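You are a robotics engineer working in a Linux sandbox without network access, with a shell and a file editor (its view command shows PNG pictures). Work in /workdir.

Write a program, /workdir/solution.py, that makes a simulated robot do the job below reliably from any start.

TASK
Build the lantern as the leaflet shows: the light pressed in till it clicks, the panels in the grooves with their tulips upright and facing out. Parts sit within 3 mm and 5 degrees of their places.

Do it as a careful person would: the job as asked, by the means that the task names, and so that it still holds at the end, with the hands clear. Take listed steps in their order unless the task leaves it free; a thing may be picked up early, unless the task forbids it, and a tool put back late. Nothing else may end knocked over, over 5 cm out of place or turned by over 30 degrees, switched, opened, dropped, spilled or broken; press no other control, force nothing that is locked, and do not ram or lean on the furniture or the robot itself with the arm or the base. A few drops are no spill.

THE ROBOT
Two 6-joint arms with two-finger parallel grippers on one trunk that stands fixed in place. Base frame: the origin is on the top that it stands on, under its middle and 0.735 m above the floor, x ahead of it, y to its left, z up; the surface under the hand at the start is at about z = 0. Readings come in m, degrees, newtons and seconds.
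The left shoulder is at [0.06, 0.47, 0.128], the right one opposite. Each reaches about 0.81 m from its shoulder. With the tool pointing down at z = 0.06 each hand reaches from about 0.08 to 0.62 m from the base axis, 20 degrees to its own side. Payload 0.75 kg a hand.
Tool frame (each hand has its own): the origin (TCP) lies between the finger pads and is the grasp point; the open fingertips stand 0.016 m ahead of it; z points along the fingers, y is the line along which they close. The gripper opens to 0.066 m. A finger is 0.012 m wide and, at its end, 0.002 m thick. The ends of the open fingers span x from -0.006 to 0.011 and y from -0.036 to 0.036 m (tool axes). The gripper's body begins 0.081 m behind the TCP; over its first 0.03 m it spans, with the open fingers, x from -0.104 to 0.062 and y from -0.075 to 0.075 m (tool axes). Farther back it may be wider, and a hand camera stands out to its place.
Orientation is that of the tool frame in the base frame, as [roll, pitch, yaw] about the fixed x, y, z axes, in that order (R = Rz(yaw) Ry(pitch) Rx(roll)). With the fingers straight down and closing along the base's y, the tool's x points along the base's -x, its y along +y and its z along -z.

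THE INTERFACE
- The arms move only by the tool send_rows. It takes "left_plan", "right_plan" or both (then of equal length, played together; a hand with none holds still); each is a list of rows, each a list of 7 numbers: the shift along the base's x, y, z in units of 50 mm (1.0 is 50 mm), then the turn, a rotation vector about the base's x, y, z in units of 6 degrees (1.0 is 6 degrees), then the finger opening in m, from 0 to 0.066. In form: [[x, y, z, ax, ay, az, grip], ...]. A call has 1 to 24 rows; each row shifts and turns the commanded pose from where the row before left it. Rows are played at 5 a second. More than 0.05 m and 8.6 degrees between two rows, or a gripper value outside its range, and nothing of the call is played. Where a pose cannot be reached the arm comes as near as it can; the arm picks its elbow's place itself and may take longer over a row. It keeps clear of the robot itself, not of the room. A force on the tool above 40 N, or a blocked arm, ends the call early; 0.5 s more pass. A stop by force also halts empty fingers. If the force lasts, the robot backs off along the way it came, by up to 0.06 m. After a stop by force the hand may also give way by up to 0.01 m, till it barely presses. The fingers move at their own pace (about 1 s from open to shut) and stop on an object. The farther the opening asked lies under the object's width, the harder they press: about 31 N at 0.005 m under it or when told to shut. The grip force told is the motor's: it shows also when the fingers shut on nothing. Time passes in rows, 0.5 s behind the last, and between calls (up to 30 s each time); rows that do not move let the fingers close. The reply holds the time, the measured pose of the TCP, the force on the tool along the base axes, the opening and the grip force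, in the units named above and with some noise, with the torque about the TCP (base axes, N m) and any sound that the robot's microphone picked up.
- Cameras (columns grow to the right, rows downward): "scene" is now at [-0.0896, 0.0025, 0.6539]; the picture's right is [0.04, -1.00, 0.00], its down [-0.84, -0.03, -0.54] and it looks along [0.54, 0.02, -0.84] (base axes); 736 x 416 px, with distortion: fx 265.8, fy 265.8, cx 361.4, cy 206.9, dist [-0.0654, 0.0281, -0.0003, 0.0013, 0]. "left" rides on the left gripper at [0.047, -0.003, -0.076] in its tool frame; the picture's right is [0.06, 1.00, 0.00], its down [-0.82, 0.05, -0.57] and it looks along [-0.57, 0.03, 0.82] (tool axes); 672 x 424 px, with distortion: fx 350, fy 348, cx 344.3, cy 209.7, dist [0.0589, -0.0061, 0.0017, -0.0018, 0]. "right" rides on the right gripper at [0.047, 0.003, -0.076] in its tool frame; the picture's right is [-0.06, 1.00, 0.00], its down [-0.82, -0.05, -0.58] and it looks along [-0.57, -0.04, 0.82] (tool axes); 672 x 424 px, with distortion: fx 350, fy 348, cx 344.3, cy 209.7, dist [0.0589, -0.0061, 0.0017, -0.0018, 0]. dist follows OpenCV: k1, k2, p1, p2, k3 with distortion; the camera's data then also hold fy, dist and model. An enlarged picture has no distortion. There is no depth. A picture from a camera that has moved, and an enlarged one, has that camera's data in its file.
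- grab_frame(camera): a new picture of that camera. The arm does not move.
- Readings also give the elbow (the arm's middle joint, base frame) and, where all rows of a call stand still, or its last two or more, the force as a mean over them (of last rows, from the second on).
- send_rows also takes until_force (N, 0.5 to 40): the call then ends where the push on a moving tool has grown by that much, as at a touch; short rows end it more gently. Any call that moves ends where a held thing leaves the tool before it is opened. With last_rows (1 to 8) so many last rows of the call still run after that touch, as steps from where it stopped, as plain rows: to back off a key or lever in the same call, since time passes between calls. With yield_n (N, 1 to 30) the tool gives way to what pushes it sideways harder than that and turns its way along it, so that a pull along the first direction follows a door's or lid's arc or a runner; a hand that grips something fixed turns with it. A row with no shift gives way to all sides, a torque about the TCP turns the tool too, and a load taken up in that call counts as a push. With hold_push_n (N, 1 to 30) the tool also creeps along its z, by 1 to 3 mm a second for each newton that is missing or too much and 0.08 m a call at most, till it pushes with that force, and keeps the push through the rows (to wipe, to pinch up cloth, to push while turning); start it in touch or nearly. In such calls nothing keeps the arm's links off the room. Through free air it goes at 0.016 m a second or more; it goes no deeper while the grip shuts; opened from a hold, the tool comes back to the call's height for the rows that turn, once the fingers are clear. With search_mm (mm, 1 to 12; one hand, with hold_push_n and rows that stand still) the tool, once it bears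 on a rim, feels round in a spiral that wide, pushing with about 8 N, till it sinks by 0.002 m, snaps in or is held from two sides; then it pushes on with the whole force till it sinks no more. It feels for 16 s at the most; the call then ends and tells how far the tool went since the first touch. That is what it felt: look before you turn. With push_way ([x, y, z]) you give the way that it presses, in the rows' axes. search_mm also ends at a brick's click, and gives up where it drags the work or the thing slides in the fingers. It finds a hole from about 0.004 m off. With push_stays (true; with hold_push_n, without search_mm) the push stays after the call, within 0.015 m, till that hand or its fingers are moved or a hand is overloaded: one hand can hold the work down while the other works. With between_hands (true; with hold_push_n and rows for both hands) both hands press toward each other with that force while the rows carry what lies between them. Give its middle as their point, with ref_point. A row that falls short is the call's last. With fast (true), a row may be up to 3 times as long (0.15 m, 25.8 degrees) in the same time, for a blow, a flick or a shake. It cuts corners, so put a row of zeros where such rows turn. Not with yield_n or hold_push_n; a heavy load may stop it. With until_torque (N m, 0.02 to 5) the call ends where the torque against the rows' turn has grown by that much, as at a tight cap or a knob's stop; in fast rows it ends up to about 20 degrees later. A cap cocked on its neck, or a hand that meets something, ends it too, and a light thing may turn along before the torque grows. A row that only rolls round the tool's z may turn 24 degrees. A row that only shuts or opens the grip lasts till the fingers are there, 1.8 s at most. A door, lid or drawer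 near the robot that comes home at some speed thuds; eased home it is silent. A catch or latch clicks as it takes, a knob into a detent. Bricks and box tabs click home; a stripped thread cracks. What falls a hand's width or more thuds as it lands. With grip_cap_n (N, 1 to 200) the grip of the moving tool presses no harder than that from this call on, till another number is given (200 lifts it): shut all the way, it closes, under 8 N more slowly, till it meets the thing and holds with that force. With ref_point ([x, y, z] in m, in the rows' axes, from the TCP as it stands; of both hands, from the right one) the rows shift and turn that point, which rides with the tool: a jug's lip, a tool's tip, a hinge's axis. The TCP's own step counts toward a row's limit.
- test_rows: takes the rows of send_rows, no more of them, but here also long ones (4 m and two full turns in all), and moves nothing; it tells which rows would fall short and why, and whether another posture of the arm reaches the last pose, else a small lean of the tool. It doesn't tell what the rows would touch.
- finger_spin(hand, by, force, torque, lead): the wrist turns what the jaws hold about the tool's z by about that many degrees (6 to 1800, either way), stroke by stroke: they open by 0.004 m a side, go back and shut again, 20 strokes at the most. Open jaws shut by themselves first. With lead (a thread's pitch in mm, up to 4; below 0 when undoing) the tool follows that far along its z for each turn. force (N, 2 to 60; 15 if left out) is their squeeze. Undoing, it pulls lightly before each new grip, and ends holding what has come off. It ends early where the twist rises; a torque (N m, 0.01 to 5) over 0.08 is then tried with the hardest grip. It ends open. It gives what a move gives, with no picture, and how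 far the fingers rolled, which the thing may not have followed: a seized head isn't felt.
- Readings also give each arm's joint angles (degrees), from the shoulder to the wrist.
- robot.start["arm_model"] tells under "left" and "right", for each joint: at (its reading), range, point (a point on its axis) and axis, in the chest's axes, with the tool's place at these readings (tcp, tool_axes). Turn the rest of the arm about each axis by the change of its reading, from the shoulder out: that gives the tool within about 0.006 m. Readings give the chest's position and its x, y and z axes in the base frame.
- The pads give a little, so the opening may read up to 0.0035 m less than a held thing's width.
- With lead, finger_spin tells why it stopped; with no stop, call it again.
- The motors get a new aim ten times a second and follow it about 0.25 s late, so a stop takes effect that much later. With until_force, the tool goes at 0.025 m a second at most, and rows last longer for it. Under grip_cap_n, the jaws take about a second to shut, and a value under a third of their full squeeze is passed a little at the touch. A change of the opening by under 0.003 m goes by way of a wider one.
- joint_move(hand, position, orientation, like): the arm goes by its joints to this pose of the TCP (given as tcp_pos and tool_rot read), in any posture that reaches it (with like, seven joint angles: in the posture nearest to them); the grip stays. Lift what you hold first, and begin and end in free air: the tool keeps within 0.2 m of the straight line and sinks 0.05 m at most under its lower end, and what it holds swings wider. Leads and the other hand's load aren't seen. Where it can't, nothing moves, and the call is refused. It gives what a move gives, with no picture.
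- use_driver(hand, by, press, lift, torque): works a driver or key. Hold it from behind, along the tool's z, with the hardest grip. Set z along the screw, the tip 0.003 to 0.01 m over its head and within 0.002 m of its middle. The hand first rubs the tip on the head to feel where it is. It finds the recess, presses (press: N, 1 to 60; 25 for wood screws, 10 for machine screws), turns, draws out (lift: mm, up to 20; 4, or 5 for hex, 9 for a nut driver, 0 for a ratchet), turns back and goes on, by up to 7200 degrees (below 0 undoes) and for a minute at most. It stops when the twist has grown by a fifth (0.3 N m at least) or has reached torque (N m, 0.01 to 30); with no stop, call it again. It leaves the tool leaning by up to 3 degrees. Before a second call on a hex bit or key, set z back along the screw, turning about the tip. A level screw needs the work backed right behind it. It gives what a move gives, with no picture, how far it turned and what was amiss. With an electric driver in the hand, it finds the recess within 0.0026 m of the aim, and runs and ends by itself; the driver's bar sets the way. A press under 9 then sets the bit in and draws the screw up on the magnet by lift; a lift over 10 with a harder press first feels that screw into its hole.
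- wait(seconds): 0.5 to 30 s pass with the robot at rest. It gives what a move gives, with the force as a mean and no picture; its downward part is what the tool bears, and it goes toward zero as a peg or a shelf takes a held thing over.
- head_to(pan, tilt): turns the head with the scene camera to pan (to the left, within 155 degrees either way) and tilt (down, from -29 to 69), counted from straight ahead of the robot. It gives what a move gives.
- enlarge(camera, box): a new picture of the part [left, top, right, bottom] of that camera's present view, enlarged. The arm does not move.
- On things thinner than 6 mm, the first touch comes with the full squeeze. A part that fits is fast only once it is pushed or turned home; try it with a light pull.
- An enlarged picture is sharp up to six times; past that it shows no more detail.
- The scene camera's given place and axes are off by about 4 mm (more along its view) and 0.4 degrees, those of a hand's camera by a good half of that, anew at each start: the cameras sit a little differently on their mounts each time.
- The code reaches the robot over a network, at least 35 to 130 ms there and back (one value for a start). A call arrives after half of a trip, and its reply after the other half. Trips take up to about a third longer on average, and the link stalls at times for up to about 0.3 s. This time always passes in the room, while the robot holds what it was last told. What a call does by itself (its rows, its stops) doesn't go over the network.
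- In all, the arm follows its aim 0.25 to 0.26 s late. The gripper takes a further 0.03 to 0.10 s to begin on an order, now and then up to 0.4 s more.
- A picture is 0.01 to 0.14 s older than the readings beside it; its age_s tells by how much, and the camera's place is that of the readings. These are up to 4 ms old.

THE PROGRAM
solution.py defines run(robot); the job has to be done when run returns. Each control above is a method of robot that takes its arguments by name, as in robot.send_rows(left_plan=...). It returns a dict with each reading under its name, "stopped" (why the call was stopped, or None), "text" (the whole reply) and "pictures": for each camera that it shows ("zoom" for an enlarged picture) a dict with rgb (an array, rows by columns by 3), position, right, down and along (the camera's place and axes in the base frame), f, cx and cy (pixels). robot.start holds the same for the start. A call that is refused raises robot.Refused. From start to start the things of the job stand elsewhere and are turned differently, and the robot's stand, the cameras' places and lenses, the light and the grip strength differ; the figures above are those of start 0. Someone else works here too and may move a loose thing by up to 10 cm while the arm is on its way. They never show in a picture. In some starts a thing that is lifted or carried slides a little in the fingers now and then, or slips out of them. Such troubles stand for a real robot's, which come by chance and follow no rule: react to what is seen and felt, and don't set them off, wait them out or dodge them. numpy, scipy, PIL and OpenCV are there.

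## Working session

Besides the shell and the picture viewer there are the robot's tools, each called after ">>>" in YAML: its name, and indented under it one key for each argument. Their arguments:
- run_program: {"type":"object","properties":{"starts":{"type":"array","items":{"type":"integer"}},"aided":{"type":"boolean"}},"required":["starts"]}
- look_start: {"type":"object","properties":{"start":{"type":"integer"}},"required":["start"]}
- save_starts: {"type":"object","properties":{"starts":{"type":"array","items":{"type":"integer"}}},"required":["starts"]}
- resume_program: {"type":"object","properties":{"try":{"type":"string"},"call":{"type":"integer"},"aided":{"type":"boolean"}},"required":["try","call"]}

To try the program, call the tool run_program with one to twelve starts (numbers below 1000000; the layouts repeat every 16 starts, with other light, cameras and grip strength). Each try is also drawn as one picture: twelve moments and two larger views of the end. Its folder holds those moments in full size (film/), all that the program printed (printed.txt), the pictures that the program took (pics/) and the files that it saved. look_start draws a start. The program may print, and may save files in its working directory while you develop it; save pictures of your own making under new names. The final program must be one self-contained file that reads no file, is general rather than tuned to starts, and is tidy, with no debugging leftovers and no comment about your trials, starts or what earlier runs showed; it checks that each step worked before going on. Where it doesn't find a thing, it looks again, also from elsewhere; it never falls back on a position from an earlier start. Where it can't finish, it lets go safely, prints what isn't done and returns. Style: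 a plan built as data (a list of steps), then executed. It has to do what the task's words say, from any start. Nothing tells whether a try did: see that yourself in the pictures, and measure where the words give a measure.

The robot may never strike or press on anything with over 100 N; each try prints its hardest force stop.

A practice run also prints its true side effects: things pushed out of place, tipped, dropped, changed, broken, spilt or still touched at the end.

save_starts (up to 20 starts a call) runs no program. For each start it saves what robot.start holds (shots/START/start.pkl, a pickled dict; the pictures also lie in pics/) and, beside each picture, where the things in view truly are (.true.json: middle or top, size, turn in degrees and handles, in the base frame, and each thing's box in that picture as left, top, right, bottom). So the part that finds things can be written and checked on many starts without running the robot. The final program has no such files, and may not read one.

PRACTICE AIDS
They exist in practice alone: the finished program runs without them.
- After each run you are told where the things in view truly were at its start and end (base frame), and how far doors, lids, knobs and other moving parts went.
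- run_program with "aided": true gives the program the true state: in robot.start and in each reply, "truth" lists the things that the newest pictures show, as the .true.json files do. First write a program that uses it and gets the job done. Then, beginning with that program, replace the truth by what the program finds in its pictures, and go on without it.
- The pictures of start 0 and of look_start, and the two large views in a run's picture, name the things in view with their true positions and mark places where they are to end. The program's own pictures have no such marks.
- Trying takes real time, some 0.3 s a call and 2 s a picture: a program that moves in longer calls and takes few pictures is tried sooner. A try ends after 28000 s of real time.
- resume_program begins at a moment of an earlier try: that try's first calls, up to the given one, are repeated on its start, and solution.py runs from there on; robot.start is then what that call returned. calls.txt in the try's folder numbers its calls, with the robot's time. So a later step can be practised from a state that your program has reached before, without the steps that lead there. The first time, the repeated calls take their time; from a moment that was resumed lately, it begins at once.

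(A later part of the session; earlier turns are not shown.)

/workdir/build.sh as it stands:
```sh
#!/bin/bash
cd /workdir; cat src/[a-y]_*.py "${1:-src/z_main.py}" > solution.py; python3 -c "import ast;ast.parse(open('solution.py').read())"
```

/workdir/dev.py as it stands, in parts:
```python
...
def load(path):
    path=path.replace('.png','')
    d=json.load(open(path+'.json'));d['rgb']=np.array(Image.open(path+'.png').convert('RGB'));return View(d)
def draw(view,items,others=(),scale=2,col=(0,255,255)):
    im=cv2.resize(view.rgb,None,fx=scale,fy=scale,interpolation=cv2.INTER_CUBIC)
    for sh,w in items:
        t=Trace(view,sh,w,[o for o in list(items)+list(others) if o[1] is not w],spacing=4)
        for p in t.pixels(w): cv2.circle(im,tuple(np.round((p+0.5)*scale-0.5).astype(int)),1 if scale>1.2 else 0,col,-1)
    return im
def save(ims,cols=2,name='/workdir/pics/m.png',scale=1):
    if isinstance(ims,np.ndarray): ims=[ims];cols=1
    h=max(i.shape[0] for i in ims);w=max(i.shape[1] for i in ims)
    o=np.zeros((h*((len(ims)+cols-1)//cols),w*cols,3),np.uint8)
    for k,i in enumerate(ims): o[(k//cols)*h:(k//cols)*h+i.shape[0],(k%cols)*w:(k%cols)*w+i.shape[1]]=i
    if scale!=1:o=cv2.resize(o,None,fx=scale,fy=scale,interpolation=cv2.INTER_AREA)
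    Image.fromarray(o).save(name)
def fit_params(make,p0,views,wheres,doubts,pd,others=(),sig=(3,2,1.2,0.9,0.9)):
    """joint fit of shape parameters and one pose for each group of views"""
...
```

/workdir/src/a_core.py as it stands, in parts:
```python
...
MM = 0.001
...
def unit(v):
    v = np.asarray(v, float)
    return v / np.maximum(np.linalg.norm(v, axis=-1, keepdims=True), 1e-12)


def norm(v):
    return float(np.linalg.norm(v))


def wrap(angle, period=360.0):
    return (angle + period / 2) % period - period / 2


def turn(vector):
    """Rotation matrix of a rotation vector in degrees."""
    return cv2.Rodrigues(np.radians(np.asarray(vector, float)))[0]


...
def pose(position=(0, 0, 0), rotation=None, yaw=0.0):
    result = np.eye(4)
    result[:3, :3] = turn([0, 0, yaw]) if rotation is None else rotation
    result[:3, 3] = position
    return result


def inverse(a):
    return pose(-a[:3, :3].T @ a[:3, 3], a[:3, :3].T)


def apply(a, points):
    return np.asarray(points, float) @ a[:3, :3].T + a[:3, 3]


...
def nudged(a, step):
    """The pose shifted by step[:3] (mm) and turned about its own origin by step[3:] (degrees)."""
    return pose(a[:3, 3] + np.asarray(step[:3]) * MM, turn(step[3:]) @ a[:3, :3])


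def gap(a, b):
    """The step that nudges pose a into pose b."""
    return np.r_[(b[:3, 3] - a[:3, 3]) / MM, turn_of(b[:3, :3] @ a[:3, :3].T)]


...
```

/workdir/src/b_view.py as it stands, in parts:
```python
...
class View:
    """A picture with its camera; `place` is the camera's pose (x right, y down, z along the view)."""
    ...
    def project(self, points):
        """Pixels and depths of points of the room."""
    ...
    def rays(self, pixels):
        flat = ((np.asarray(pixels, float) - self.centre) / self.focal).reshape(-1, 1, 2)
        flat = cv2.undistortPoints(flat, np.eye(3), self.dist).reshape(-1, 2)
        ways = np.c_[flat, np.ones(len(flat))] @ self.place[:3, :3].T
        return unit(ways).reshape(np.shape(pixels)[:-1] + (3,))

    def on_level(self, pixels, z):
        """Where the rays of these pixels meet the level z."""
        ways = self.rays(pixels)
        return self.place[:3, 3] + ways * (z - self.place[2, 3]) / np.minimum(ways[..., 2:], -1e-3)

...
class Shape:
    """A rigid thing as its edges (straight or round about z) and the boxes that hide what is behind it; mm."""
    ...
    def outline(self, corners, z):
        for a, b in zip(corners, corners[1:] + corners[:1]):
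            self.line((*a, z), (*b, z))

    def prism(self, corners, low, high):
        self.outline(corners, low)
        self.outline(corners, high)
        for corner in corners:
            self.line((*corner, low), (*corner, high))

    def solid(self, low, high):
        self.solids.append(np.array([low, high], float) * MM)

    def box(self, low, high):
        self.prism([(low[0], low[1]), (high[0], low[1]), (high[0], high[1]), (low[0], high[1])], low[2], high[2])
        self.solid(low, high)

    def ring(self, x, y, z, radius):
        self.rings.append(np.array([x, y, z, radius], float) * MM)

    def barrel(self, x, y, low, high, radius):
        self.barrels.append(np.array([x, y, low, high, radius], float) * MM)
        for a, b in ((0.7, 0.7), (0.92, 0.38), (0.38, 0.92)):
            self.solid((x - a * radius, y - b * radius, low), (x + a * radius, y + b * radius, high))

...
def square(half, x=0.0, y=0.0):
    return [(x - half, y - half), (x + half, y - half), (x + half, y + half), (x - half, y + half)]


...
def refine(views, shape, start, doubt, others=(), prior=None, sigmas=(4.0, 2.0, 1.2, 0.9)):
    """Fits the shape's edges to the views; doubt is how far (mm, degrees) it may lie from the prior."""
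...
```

```bash
cd /workdir; cat > src/d_chain.py <<'EOF'
# ---------------------------------------------------------------- the arms
class Chain:
    """The kinematics of one arm, in its six moving joints (degrees); with all at zero it points straight up."""

    def __init__(self, model, chest):
        self.moving = [k for k, (low, high) in enumerate(model["range"]) if high > low]
        self.range = np.array(model["range"])[self.moving]
        self.points = np.array(model["point"])[self.moving] + chest
        self.axes = unit(np.array(model["axis"])[self.moving])
        self.tool = pose(np.array(model["tcp"]) + chest, np.array(model["tool_axes"]).T)
        tool, points, axes = self.links(-np.array(model["at"])[self.moving])[:3]
        points[2:, :2] = points[2:, 0].mean(), points[0, 1]
        self.points, self.axes, self.tool = points, np.round(axes), pose([*points[2, :2], tool[2, 3]])
        self.shoulder = points[1]
        self.upper, self.fore, self.hand = points[2] - points[1], points[4, 2] - points[2, 2], tool[2, 3] - points[4, 2]

    def links(self, joints):
        """The tool's pose, a point and the direction of each joint's axis, and each link's rotation."""
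        moved, points, axes, rotations = np.eye(4), [], [], []
        for point, axis, angle in zip(self.points, self.axes, joints):
            points.append(moved[:3, :3] @ point + moved[:3, 3])
            axes.append(moved[:3, :3] @ axis)
            rotation = turn(axis * angle)
            moved = moved @ pose(point - rotation @ point, rotation)
            rotations.append(moved[:3, :3])
        return moved @ self.tool, np.array(points), np.array(axes), rotations

    def forward(self, joints):
        return self.links(joints)[0]

    def jacobian(self, joints):
        """The tool's pose, and its step (mm, degrees) for a degree of each joint."""
        tool, points, axes, _ = self.links(joints)
        return tool, np.vstack([np.cross(axes, tool[:3, 3] - points).T * np.radians(1) / MM, axes.T])

    def postures(self, target, margin=3.0):
        """The elbow-up postures that put the tool at the target, each joint `margin` inside its range."""
        x, y, z = target[:3, 3] - self.hand * target[:3, 2] - self.shoulder
        upper, reach = norm(self.upper), np.hypot(x, y)
        cosine = (reach ** 2 + z ** 2 - upper ** 2 - self.fore ** 2) / (2 * upper * self.fore)
        if abs(cosine) >= 1:
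            return []
        bend, lean, side = np.arccos(cosine), np.arctan2(self.upper[0], self.upper[2]), self.axes[0, 2]
        lift = np.arctan2(reach, z) - np.arctan2(self.fore * np.sin(bend), upper + self.fore * cosine) - lean
        swing, lift, elbow = np.degrees([np.arctan2(y, x), lift, bend + lean])
        wrist = (turn([0, 0, swing]) @ turn([0, lift + elbow, 0])).T @ target[:3, :3]
        roll, pitch, spin = np.degrees([np.arctan2(wrist[1, 2], wrist[0, 2]), np.arccos(np.clip(wrist[2, 2], -1, 1)),
                                        np.arctan2(wrist[2, 1], -wrist[2, 0])])
        found = [np.array([side * swing, lift, elbow, side * wrap(roll + flip), sign * pitch, side * wrap(spin + flip)])
                 for flip, sign in ((0, 1), (180, -1))]
        return [q for q in found if (q > self.range[:, 0] + margin).all() and (q < self.range[:, 1] - margin).all()]

    def nearest(self, target, near, margin=0.5):
        """The posture for the target that is nearest to the given one, or None."""
        return min(self.postures(target, margin), key=lambda q: np.abs(q - near).sum(), default=None)


def hand_pose(position, heading=0.0, tilt=0.0, roll=0.0):
    """A tool pose whose fingers point down, tilted towards the heading, and close across it (roll 0 or 180)."""
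    return pose(position, turn([0, 0, heading]) @ turn([0, 180 - tilt, 0]) @ turn([0, 0, roll]))


EOF
cat > e1.py <<'EOF'
import pickle
def P(*a): print(*a,file=open('out.txt','a'))
def run(robot):
    np.set_printoptions(precision=2,suppress=True,linewidth=200)
    r=robot.start
    C={h:Chain(r['arm_model'][h],np.array([0,0,0.128])) for h in('left','right')}
    S={h:np.delete(r[h+'_joint angles'],2) for h in C};S['r']=r;log=[]
    def go(h,T,g=0.066):
        q=C[h].nearest(T,S[h]);assert q is not None,T
        n=int(max(np.abs(q-S[h]).max()/4,1))+1
        qs=[S[h]+(q-S[h])*k/n for k in range(n+1)]
        rows=[[*(d[:3]/50),*(d[3:]/6),g] for d in [gap(C[h].forward(a),C[h].forward(b)) for a,b in zip(qs,qs[1:])]]
        rows+=[[0]*6+[g]]*4
        for i in range(0,len(rows),24): S['r']=r=robot.send_rows(**{h+'_plan':rows[i:i+24]})
        S[h]=q;P(h,q,np.delete(r[h+'_joint angles'],2)-q,r['stopped'])
    def pic(c,tag):
        p=robot.grab_frame(camera=c)['pictures'][c];S[c+'v']=View(p)
        log.append((tag,c,{k:v for k,v in S['r'].items() if k!='pictures'},p))
    def zoom(c,Pt,k,tag):
        v=S[c+'v'];u=v.project(np.array(Pt))[0];hw=np.array([v.width,v.height])/2/k
        r=robot.enlarge(camera=c,box=[float(x) for x in np.r_[np.maximum(u-hw,0),np.minimum(u+hw,[v.width,v.height])]]);p=r['pictures']['zoom'];P(tag,r['text'],p['rgb'].shape)
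        log.append((tag,c,{k:v for k,v in S['r'].items() if k!='pictures'},p))
    go('left',hand_pose([0.3,0.45,0.33]));go('right',hand_pose([0.3,-0.5,0.33]))
    robot.head_to(pan=-8,tilt=56);pic('scene','s')
    for tag,Pt in (('plinth',[0.316,-0.075,0.02]),('posts',[0.261,0.14,0.09]),('posts2',[0.261,0.27,0.09]),('frame',[0.411,0.205,0.02]),('panel1',[0.28,-0.295,0.06]),('panel2',[0.44,-0.295,0.06]),('lid',[0.515,-0.477,0.027]),('puck',[0.235,-0.401,0.023])):
        zoom('scene',Pt,6,'s_'+tag)
    zoom('scene',[0.35,0.2,0.05],3,'s_L');zoom('scene',[0.35,-0.35,0.05],3,'s_R')
    go('right',hand_pose([0.36,-0.05,0.24],0,25))
    for g in (0.066,0.04,0.02,0.003,0):
        go('right',hand_pose([0.36,-0.05,0.24],0,25),g);pic('right','fing%d'%(g*1000))
    go('right',hand_pose([0.25,-0.41,0.2],0,0));pic('right','r_1')
    go('right',hand_pose([0.34,-0.47,0.17],90,0));pic('right','r_2')
    go('right',hand_pose([0.235,-0.48,0.08],90,15));pic('right','r_3')
    go('right',hand_pose([0.3,-0.5,0.15],0,15))
    go('right',hand_pose([0.41,-0.48,0.09],0,25));pic('right','r_4')
    go('right',hand_pose([0.515,-0.6,0.08],90,30));pic('right','r_5')
    go('right',hand_pose([0.3,-0.5,0.3],0,0))
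    go('left',hand_pose([0.36,0.205,0.21],0,0));pic('left','l_1')
    go('left',hand_pose([0.24,0.175,0.21],0,0));pic('left','l_2');zoom('left',[0.261,0.173,0.16],3,'l_2z')
    go('left',hand_pose([0.411,0.38,0.22],-90,20))
    go('left',hand_pose([0.411,0.36,0.1],-90,25));pic('left','l_3')
    go('left',hand_pose([0.411,0.38,0.25],-90,20))
    go('left',hand_pose([0.3,0.1,0.3],-90,55))
    go('right',hand_pose([0.3,-0.17,0.23],0,0),0.03);pic('left','grip_side')
    go('right',hand_pose([0.3,-0.17,0.23],90,0),0.03);pic('left','grip_front')
    pickle.dump(log,open('log.pkl','wb'))
EOF
./build.sh e1.py; cat > t2.py <<'EOF'
from dev import *
st=pickle.load(open('shots/0/start.pkl','rb'))
C={h:Chain(st['arm_model'][h],np.array([0,0,0.128])) for h in('left','right')}
for h in C:
    q=np.array([30,20,60,25,70,-100.]);print(C[h].postures(C[h].forward(q)))
EOF
python3 t2.py
```

```text
[array([  30.,   20.,   60.,   25.,   70., -100.]), array([  30.,   20.,   60., -155.,  -70.,   80.])]
[array([  30.,   20.,   60.,   25.,   70., -100.]), array([  30.,   20.,   60., -155.,  -70.,   80.])]
```

>>> run_program:
  starts: [0]
  aided: true

```text
start 0: the program ran to its end; ended at 103 s after 57 calls; force stops 0; side effects: none; picture: runs/007_start0/film.png
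truly, at the start (base frame, m): lantern plinth middle [0.316, -0.075, 0.014], turned -90.0 degrees; grooved post middle [0.261, 0.301, 0.089], turned 0.0 degrees; tulip panel middle [0.264, -0.295, 0.073], turned -90.0 degrees; grooved post middle [0.261, 0.237, 0.089], turned 0.0 degrees; tulip panel middle [0.334, -0.295, 0.073], turned -90.0 degrees; grooved post middle [0.261, 0.173, 0.089], turned -180.0 degrees; tulip panel middle [0.404, -0.295, 0.073], turned -90.0 degrees; grooved post middle [0.261, 0.109, 0.089], turned -90.0 degrees; tulip panel middle [0.474, -0.295, 0.073], turned -90.0 degrees; top frame middle [0.411, 0.205, 0.026], turned -90.0 degrees; lantern lid middle [0.515, -0.477, 0.027], turned -18.0 degrees; puck light middle [0.235, -0.401, 0.023], turned 140.0 degrees; post board middle [0.366, 0.205, 0.013], turned -90.0 degrees; panel board middle [0.366, -0.355, 0.013], turned -90.0 degrees; lantern leaflet middle [0.629, -0.024, 0.133], turned -89.0 degrees
truly, at the end (base frame, m): lantern plinth middle [0.316, -0.075, 0.014], turned -90.0 degrees; grooved post middle [0.261, 0.301, 0.089], turned 0.0 degrees; tulip panel middle [0.264, -0.295, 0.073], turned -90.0 degrees; grooved post middle [0.261, 0.237, 0.089], turned 0.0 degrees; tulip panel middle [0.334, -0.295, 0.073], turned -90.0 degrees; grooved post middle [0.261, 0.173, 0.089], turned -180.0 degrees; tulip panel middle [0.404, -0.295, 0.073], turned -90.0 degrees; grooved post middle [0.261, 0.109, 0.089], turned -90.0 degrees; tulip panel middle [0.474, -0.295, 0.073], turned -90.0 degrees; top frame middle [0.411, 0.205, 0.026], turned -90.0 degrees; lantern lid middle [0.515, -0.477, 0.027], turned -18.0 degrees; puck light middle [0.235, -0.401, 0.023], turned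 140.0 degrees; panel board middle [0.366, -0.355, 0.013], turned -90.0 degrees; post board middle [0.366, 0.205, 0.013], turned -90.0 degrees; lantern leaflet middle [0.629, -0.024, 0.133], turned -89.0 degrees
```

```bash
cd /workdir; cat > t3.py <<'EOF'
from dev import *
L={t:View(p) for t,c,r,p in pickle.load(open('runs/007_start0/log.pkl','rb'))}
save([L[k].rgb for k in sys.argv[1:]],2)
EOF
grep -v None runs/007_start0/out.txt | tail -4; python3 t3.py r_2 r_3 r_4 r_5 l_1 l_3 l_2 l_2z
```

```text
s_puck 5.79 times; it has an f, cx and cy of its own (416, 736, 3)
s_L 2.89 times; it has an f, cx and cy of its own (416, 736, 3)
s_R 2.90 times; it has an f, cx and cy of its own (416, 736, 3)
l_2z 2.98 times; it has an f, cx and cy of its own (422, 672, 3)
```

View /workdir/pics/m.png

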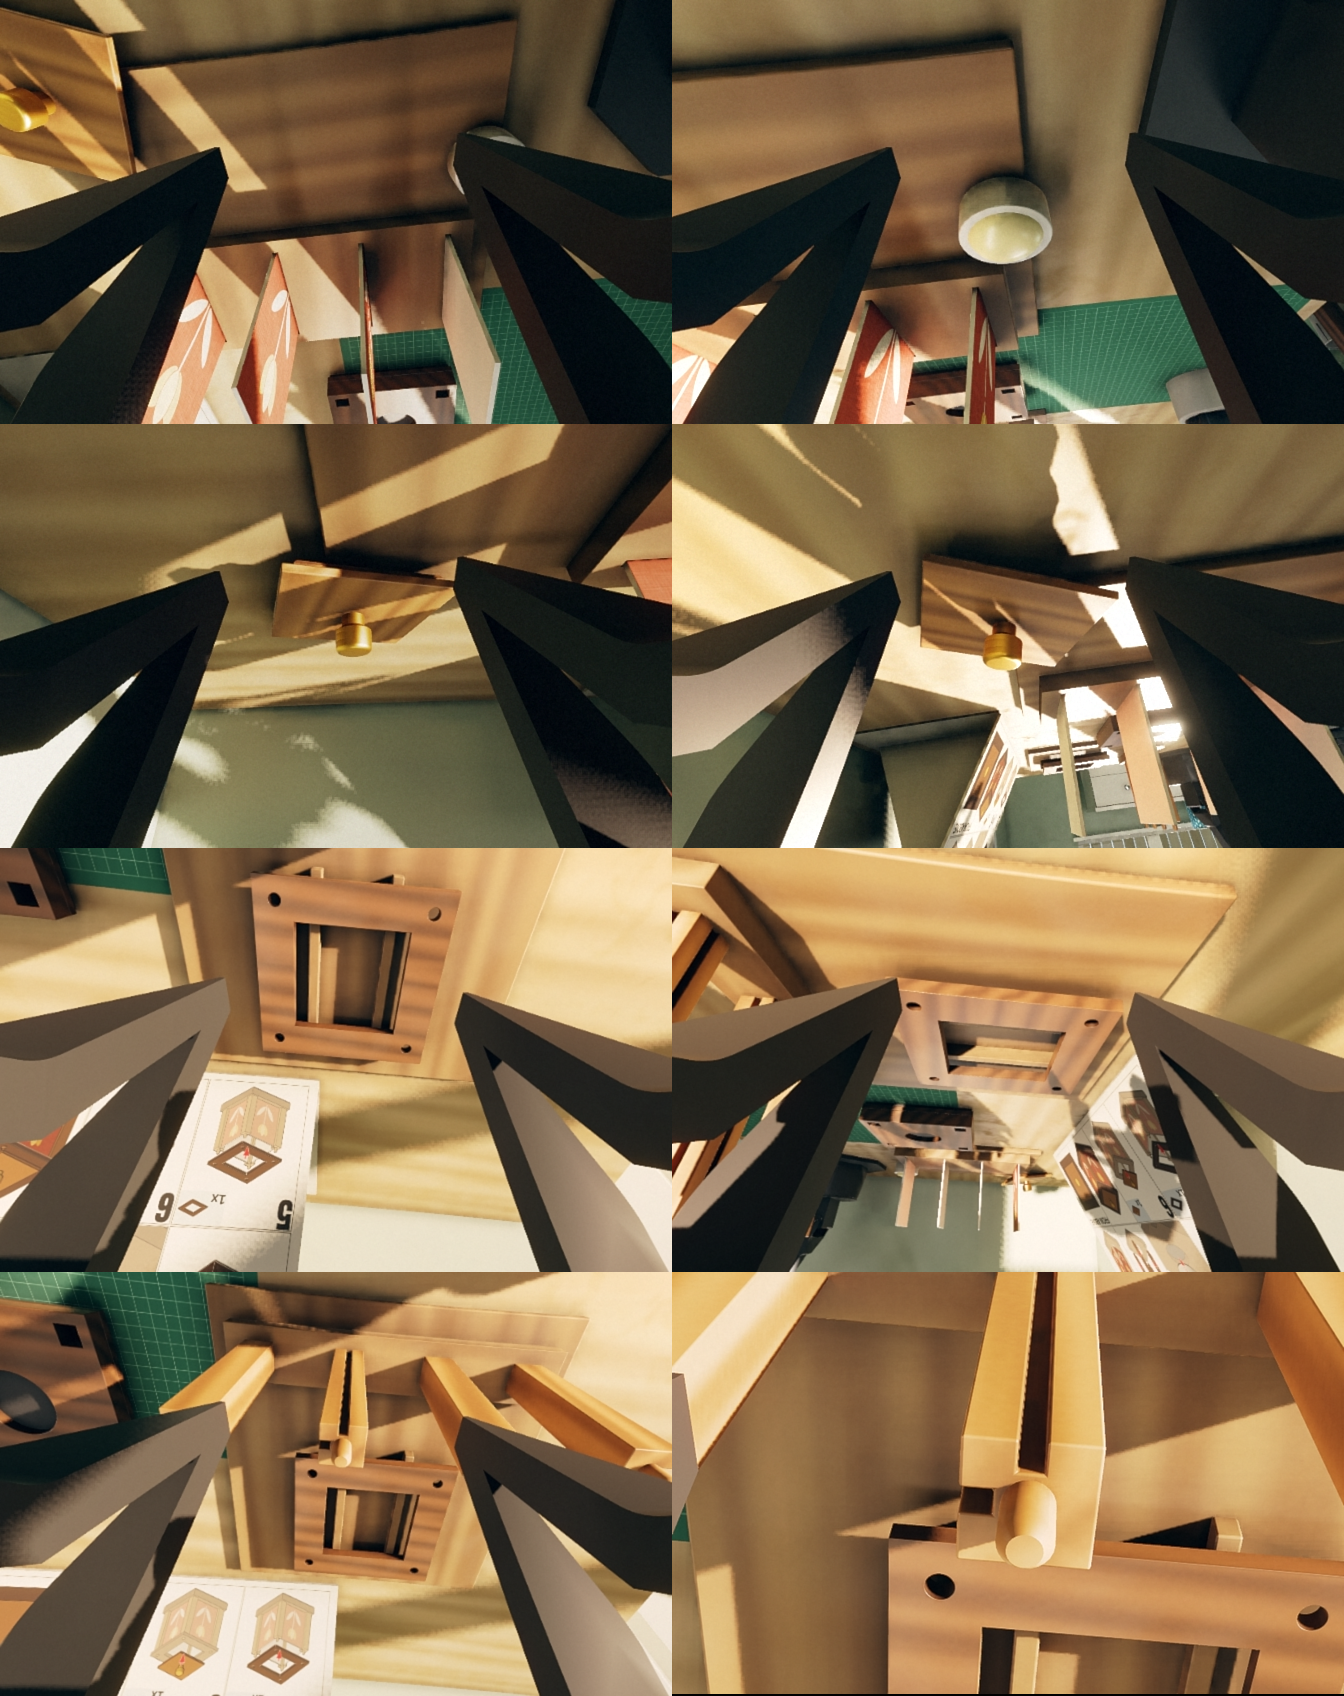

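```bash
cd /workdir; python3 t3.py grip_side grip_front fing66 fing3
```

```text
(no output)
```

View /workdir/pics/m.png

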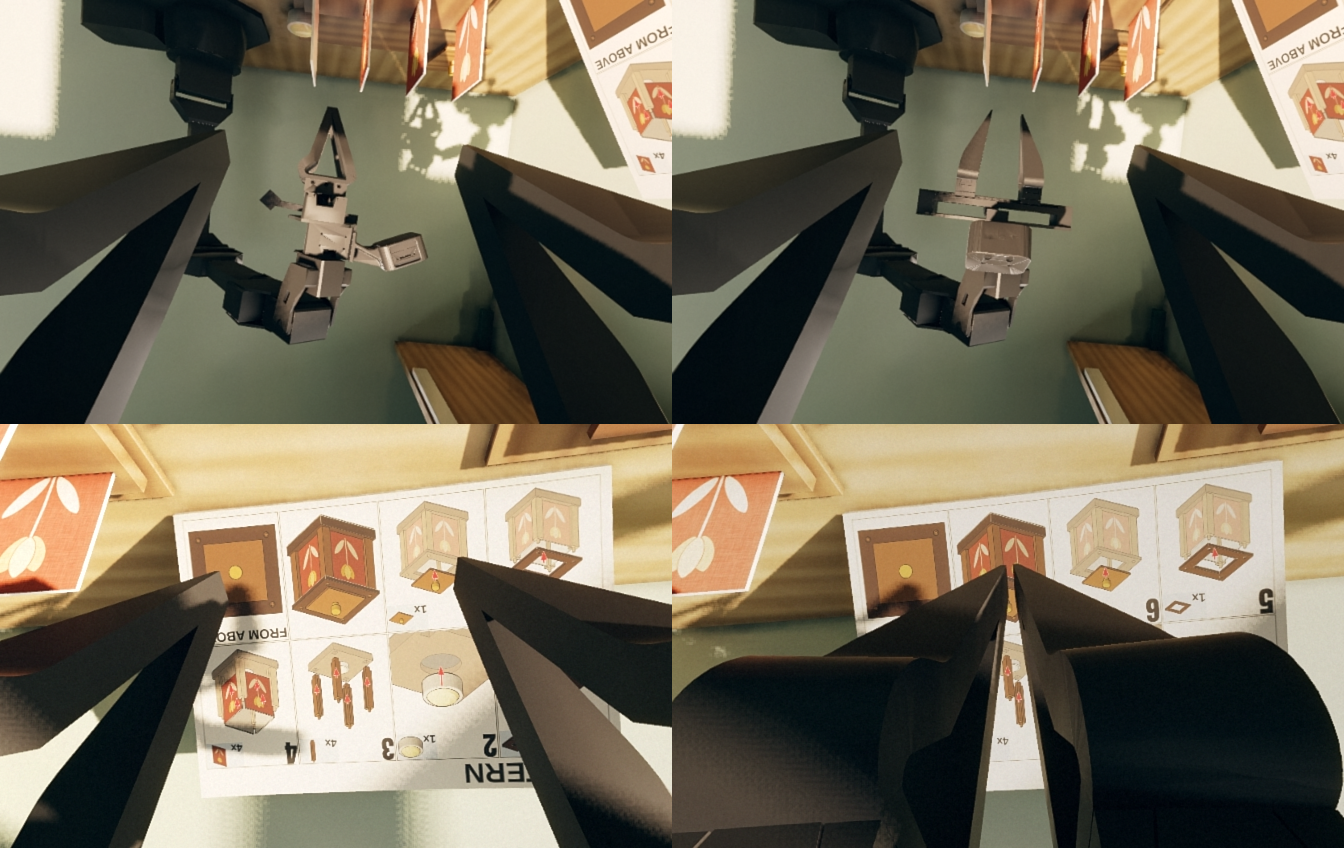

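```bash
cd /workdir; cat >> dev.py <<'EOF'
def told(r,h): return pose(r[h+'_tcp_pos'],Rotation.from_euler('xyz',r[h+'_tool_rot'],degrees=True).as_matrix())
def on_plane(v,px,T,axis,val):
    B=inverse(T);o=apply(B,v.place[:3,3]);d=v.rays(np.array(px,float))@B[:3,:3].T
    return (o+d*((val*MM-o[axis])/d[...,axis:axis+1]))/MM
EOF
cat > t4.py <<'EOF'
from dev import *
LL={t:(View(p),r) for t,c,r,p in pickle.load(open('runs/007_start0/log.pkl','rb'))}
v,r=LL['fing66'];T=told(r,'right')
print(on_plane(v,[(220,148),(227,178),(128,423),(0,318),(50,296)],T,1,-33))
print(on_plane(v,[(457,134),(453,163),(570,423),(671,283),(640,272)],T,1,33))
print(gap(np.eye(4),inverse(T)@v.told))
for k,ax,pts in (('grip_side',1,[(328,108),(337,108),(305,165),(353,172),(303,185),(349,185),(302,219),(346,222),(259,199),(273,188),(268,210),(304,250),(356,226),(380,245),(420,233),(428,257),(388,271),(352,263),(290,264),(346,270)]),('grip_front',0,[(319,111),(351,115),(288,168),(307,172),(350,175),(371,176),(247,189),(402,206),(245,213),(398,230),(298,222),(360,228),(294,268),(358,272)])):
    v,r=LL[k];Tl=told(r,'left');v.place=nudged(Tl,np.array([-2.5,-2,1.5,-1.2,1.3,.1]))@inverse(Tl)@v.told
    T=nudged(told(r,'right'),np.array([1.5,4.5,-4,-1.6,-4.3,-3.6]) if ax==1 else np.array([2,1,-2,-2.4,-3.1,-3.3]))
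    p=on_plane(v,pts,T,ax,0);p=p-p[:2].mean(0)+[0,0,16];print(k,np.round(np.delete(p,ax,1)).astype(int).tolist())
EOF
python3 t4.py; python3 t3.py s_lid s_puck s_panel1 s_posts
```

```text
[[  8.29 -33.     8.99]
 [ -0.13 -33.     7.79]
 [ -8.18 -33.   -50.62]
 [ 19.18 -33.   -53.11]
 [ 16.7  -33.   -48.28]]
[[  2.61  33.    22.61]
 [ -7.08  33.    22.59]
 [-14.43  33.   -49.62]
 [ 17.46  33.   -50.69]
 [ 15.68  33.   -47.43]]
[ 46.31   1.96 -76.33 -26.87 -28.53  90.17]
grip_side [[4, 15], [-4, 17], [18, -46], [-31, -44], [16, -66], [-29, -58], [12, -100], [-33, -96], [56, -87], [45, -74], [46, -96], [4, -130], [-43, -98], [-71, -113], [-110, -94], [-122, -117], [-83, -138], [-45, -136], [16, -146], [-41, -144]]
grip_front [[16, 16], [-16, 16], [40, -46], [21, -47], [-22, -45], [-44, -43], [77, -72], [-79, -70], [77, -95], [-78, -95], [24, -99], [-38, -98], [23, -145], [-41, -142]]
```

View /workdir/pics/m.png

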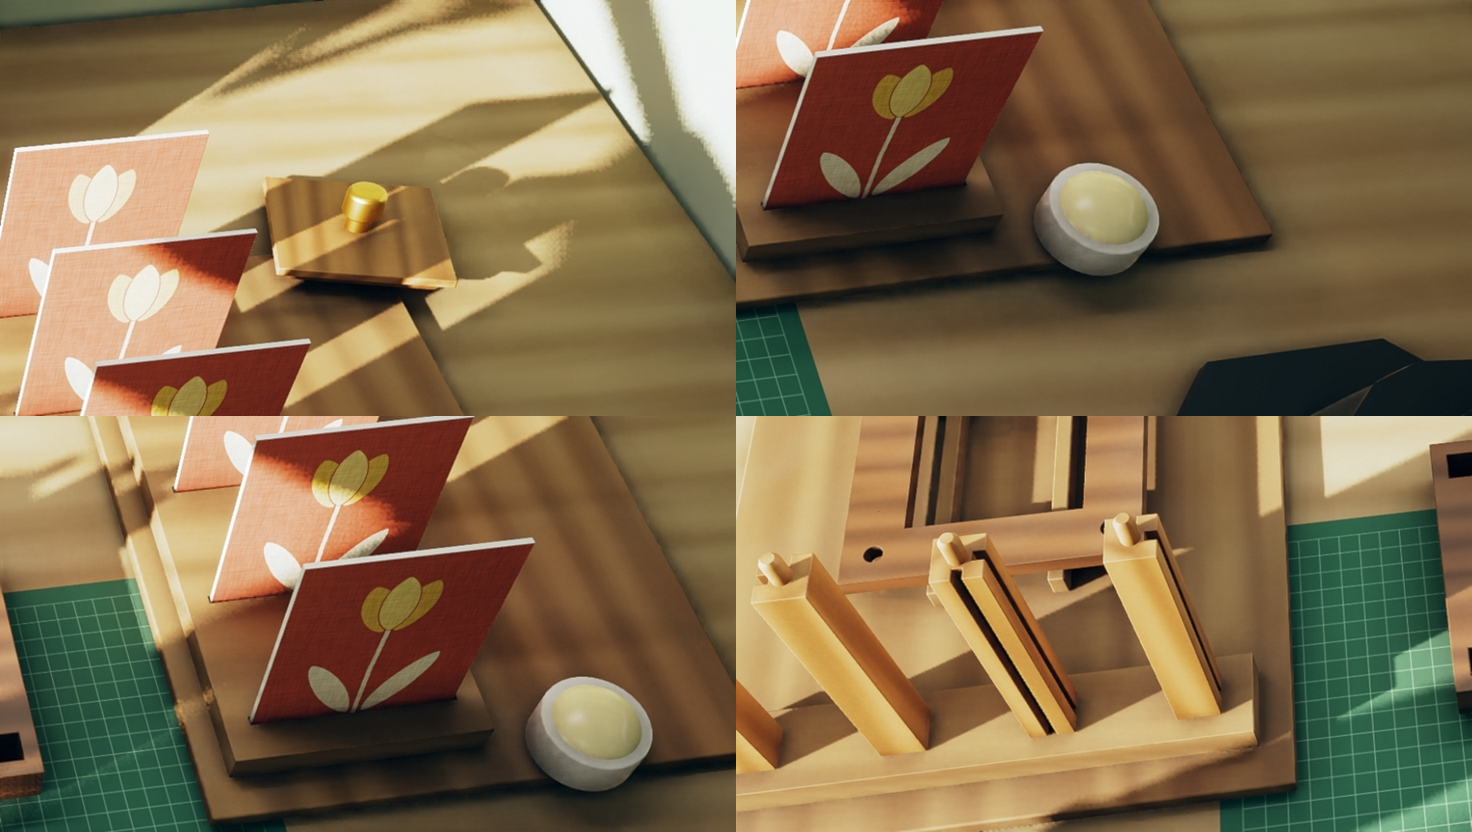

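```bash
cd /workdir; cat > t5.py <<'EOF'
from dev import *
LL={t:(View(p),r) for t,c,r,p in pickle.load(open('runs/007_start0/log.pkl','rb'))}
V={k:v[0] for k,v in LL.items()}
def plinth():
    s=Shape();s.box((-70,-70,-28),(70,70,0))
    for x,y in square(55): s.outline(square(6.9,x,y),0)
    s.ring(0,0,0,25.3);return s
def world():
    s=Shape();s.box((246,-145,0),(386,-5,28))
    for x,y in square(55,316,-75): s.outline(square(6.9,x,y),28)
    s.box((221,70,0),(511,340,9));s.box((221,-490,0),(511,-220,9))
    for y in (109,173,237,301): s.box((251,y-10,24),(271,y+10,154))
    return s
sv=[V[k] for k in V if k.startswith('s_')]
W=np.eye(4)
m=refine([V['s_plinth']],plinth(),pose([.316,-.075,.028]),[10,10,10,.3,.3,.3],sigmas=(8,6,4,2,1,1));print(m.score,gap(pose([.316,-.075,.028]),m.where))
W=m.where@inverse(pose([.316,-.075,.028]))
m=refine(sv,world(),W,[10,10,10,1,1,1],sigmas=(4,3,2,1.5,1,1));print(m.scores,gap(np.eye(4),m.where))
for v in sv: v.place=inverse(m.where)@v.told
print('cam',gap(v.told,v.place))
def B(k,px,z): print(k,z,np.round(V[k].on_level(np.array(px,float),z*MM)[:,:2]/MM,1).tolist())
B('s_panel1',[(229,336),(493,312),(213,404)],24);B('s_panel1',[(231,360),(488,334),(211,403)],9)
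B('s_posts',[(521,306),(517,239),(193,334),(146,339),(485,299),(441,303)],24);B('s_posts',[(521,330),(560,359)],9)
def post(top=130,peg=144,r=3.6,rt=2.2,cone=3.,g=2.2,gd=4.5):
    s=Shape()
    s.prism([(-10,-10),(10,-10),(10,-g),(gd,-g),(gd,g),(10,g),(10,10),(g,10),(g,gd),(-g,gd),(-g,10),(-10,10)],0,top)
    for a,b in (((-10,-10),(10,-g)),((-10,-10),(-g,10)),((-10,-10),(gd,gd)),((g,g),(10,10))): s.solid((*a,0),(*b,top))
    s.barrel(0,0,top,peg-cone,r);s.ring(0,0,top,r);s.ring(0,0,peg,rt);return s
ws=[pose([.261,y,.024],yaw=a) for y,a in((.109,-90),(.173,180),(.237,0),(.301,0))]
p,e,w2=fit_params(post,[130,144,3.6,2.2,3,2.2,4.5],[[V['s_posts'],V['s_posts2']]]*4,ws,[1,1,.5,.1,.1,2],[3,3,1,1,.1,1,1]);print(p,e,[gap(a,b) for a,b in zip(ws,w2)])
ims=[draw(V['s_posts'],[(post(*p),w) for w in w2])[120:720,300:1050]]
def frame(win=38,off=55,r=4.5):
    s=Shape();s.prism(square(70),-9,0);s.prism(square(win),-9,0)
    for x,y in square(off): s.ring(x,y,0,r)
    for a,b in(((-70,-70),(70,-win)),((-70,win),(70,70)),((-70,-70),(-win,70)),((win,-70),(70,70))): s.solid((*a,-9),(*b,0))
    return s
w=pose([.411,.205,.030]);p,e,w2=fit_params(frame,[38,55,4.5],[[V['s_frame']]],[w],[1,1,.5,.1,.1,2],[3,1,1],sig=(6,4,2,1,1));print(p,e,gap(w,w2[0]))
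ims.append(draw(V['s_frame'],[(frame(*p),w2[0])])[120:720,360:1110])
def puck(h=20.,r=25.,rd=20.):
    s=Shape();s.barrel(0,0,0,h,r);s.ring(0,0,0,r);s.ring(0,0,h,r);s.ring(0,0,h,rd);return s
w=pose([.235,-.401,.009]);p,e,w2=fit_params(puck,[21,25,20],[[V['s_puck']]],[w],[2,2,.3,.1,.1,2],[3,1,3],sig=(6,4,2,1,1));print(p,e,gap(w,w2[0]))
ims.append(draw(V['s_puck'],[(puck(*p),w2[0])],scale=3)[400:880,750:1450])
def lid(t=5.,r=9.,h=26.,h0=12.,r0=6.):
    s=Shape();s.box((-48,-48,-t),(48,48,0));s.barrel(0,0,h0,h,r);s.ring(0,0,h,r-.5);s.ring(0,0,h0,r);s.barrel(0,0,0,h0,r0);s.ring(0,0,0,r0);return s
c=V['s_lid'];K=np.array([[c.focal[0],0,c.centre[0]],[0,c.focal[1],c.centre[1]],[0,0,1]])
ok,rv,tv=cv2.solvePnP(np.array([(48,48,0),(48,-48,0),(-48,-48,0),(-48,48,0)])*MM,np.array([(262,175),(431,188),(459,281),(275,267)],float),K,None,flags=cv2.SOLVEPNP_IPPE)
w=c.place@pose(tv[:,0],cv2.Rodrigues(rv)[0]);print(gap(np.eye(4),w))
w=refine([c],lid(),w,[5,5,5,5,5,5]).where;print(gap(np.eye(4),w))
c=V['r_5'];K=np.array([[c.focal[0],0,c.centre[0]],[0,c.focal[1],c.centre[1]],[0,0,1]])
ok,rv,tv=cv2.solvePnP(np.array([(48,-48,0),(-48,-48,0),(-48,48,0),(48,48,0)])*MM,np.array([(251,138),(446,175),(386,241),(249,219)],float),K,c.dist,flags=cv2.SOLVEPNP_IPPE)
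wb=c.place@pose(tv[:,0],cv2.Rodrigues(rv)[0]);print(gap(np.eye(4),wb))
p,e,w2=fit_params(lid,[5,9,26,12,6],[[V['s_lid']],[c]],[w,wb],[5,5,5,3,3,3],[2,2,3,3,2],sig=(5,4,2,1,1));print(p,e,gap(np.eye(4),w2[0]))
ims.append(draw(V['s_lid'],[(lid(*p),w2[0])],scale=3)[460:940,720:1420]);ims.append(draw(c,[(lid(*p),w2[1])],scale=3)[330:780,700:1400])
save(ims,3,scale=.7)
EOF
python3 t5.py
```

```text
0.9139689118186355 [-8.55  5.86  5.83 -0.04  0.37  0.06]
[0.8073118135576569, 0.821343454099025, 0.8020911438824381, 0.774227067270824, 0.6698585991333041, 0.6067358240103327, 0.3681103526340254, 0.5683390891306137, 0.8148779690757965, 0.7230056093352324] [-8.56  5.66  8.19  0.13  0.42  0.07]
cam [ 3.85 -4.13 -8.76 -0.13 -0.42 -0.07]
s_panel1 24 [[246.7, -231.8], [242.2, -356.4], [213.8, -215.3]]
s_panel1 9 [[242.1, -234.5], [238.9, -358.0], [221.6, -219.4]]
s_posts 24 [[245.6, 83.5], [280.0, 84.5], [251.8, 226.1], [252.2, 246.3], [251.3, 99.2], [252.0, 118.6]]
s_posts 9 [[241.5, 86.1], [224.8, 69.2]]
[129.22 142.54   4.03   2.54   3.     1.94   5.34] [0.19 0.22 0.04 0.07 0.1  0.05 0.09] [array([ 0.7 ,  0.1 ,  0.21, -0.04, -0.01, -0.02]), array([ 0.65,  0.16,  0.15, -0.06, -0.02, -0.03]), array([ 0.56,  0.27, -0.01, -0.04, -0.04, -0.13]), array([ 0.52,  0.32, -0.11, -0.01, -0.04, -0.04])]
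[38.17 54.96  3.85] [0.13 0.13 0.13] [-0.02  0.09 -0.24 -0.03  0.    0.04]
[20.37 25.11 19.98] [0.43 0.1  0.14] [ 1.11 -0.93  0.03 -0.    0.01 -0.  ]
[ 504.67 -469.57   31.14   -1.34   10.93  -17.83]
[ 504.79 -469.36   30.19   -1.24   10.34  -17.3 ]
[ 519.7  -475.79   33.65    0.81    8.47  -13.76]
[ 5.36 10.66 23.52 10.3   6.65] [0.26 0.12 0.24 0.29 0.17] [ 510.35 -474.59   24.54   -0.76    9.88  -17.66]
```

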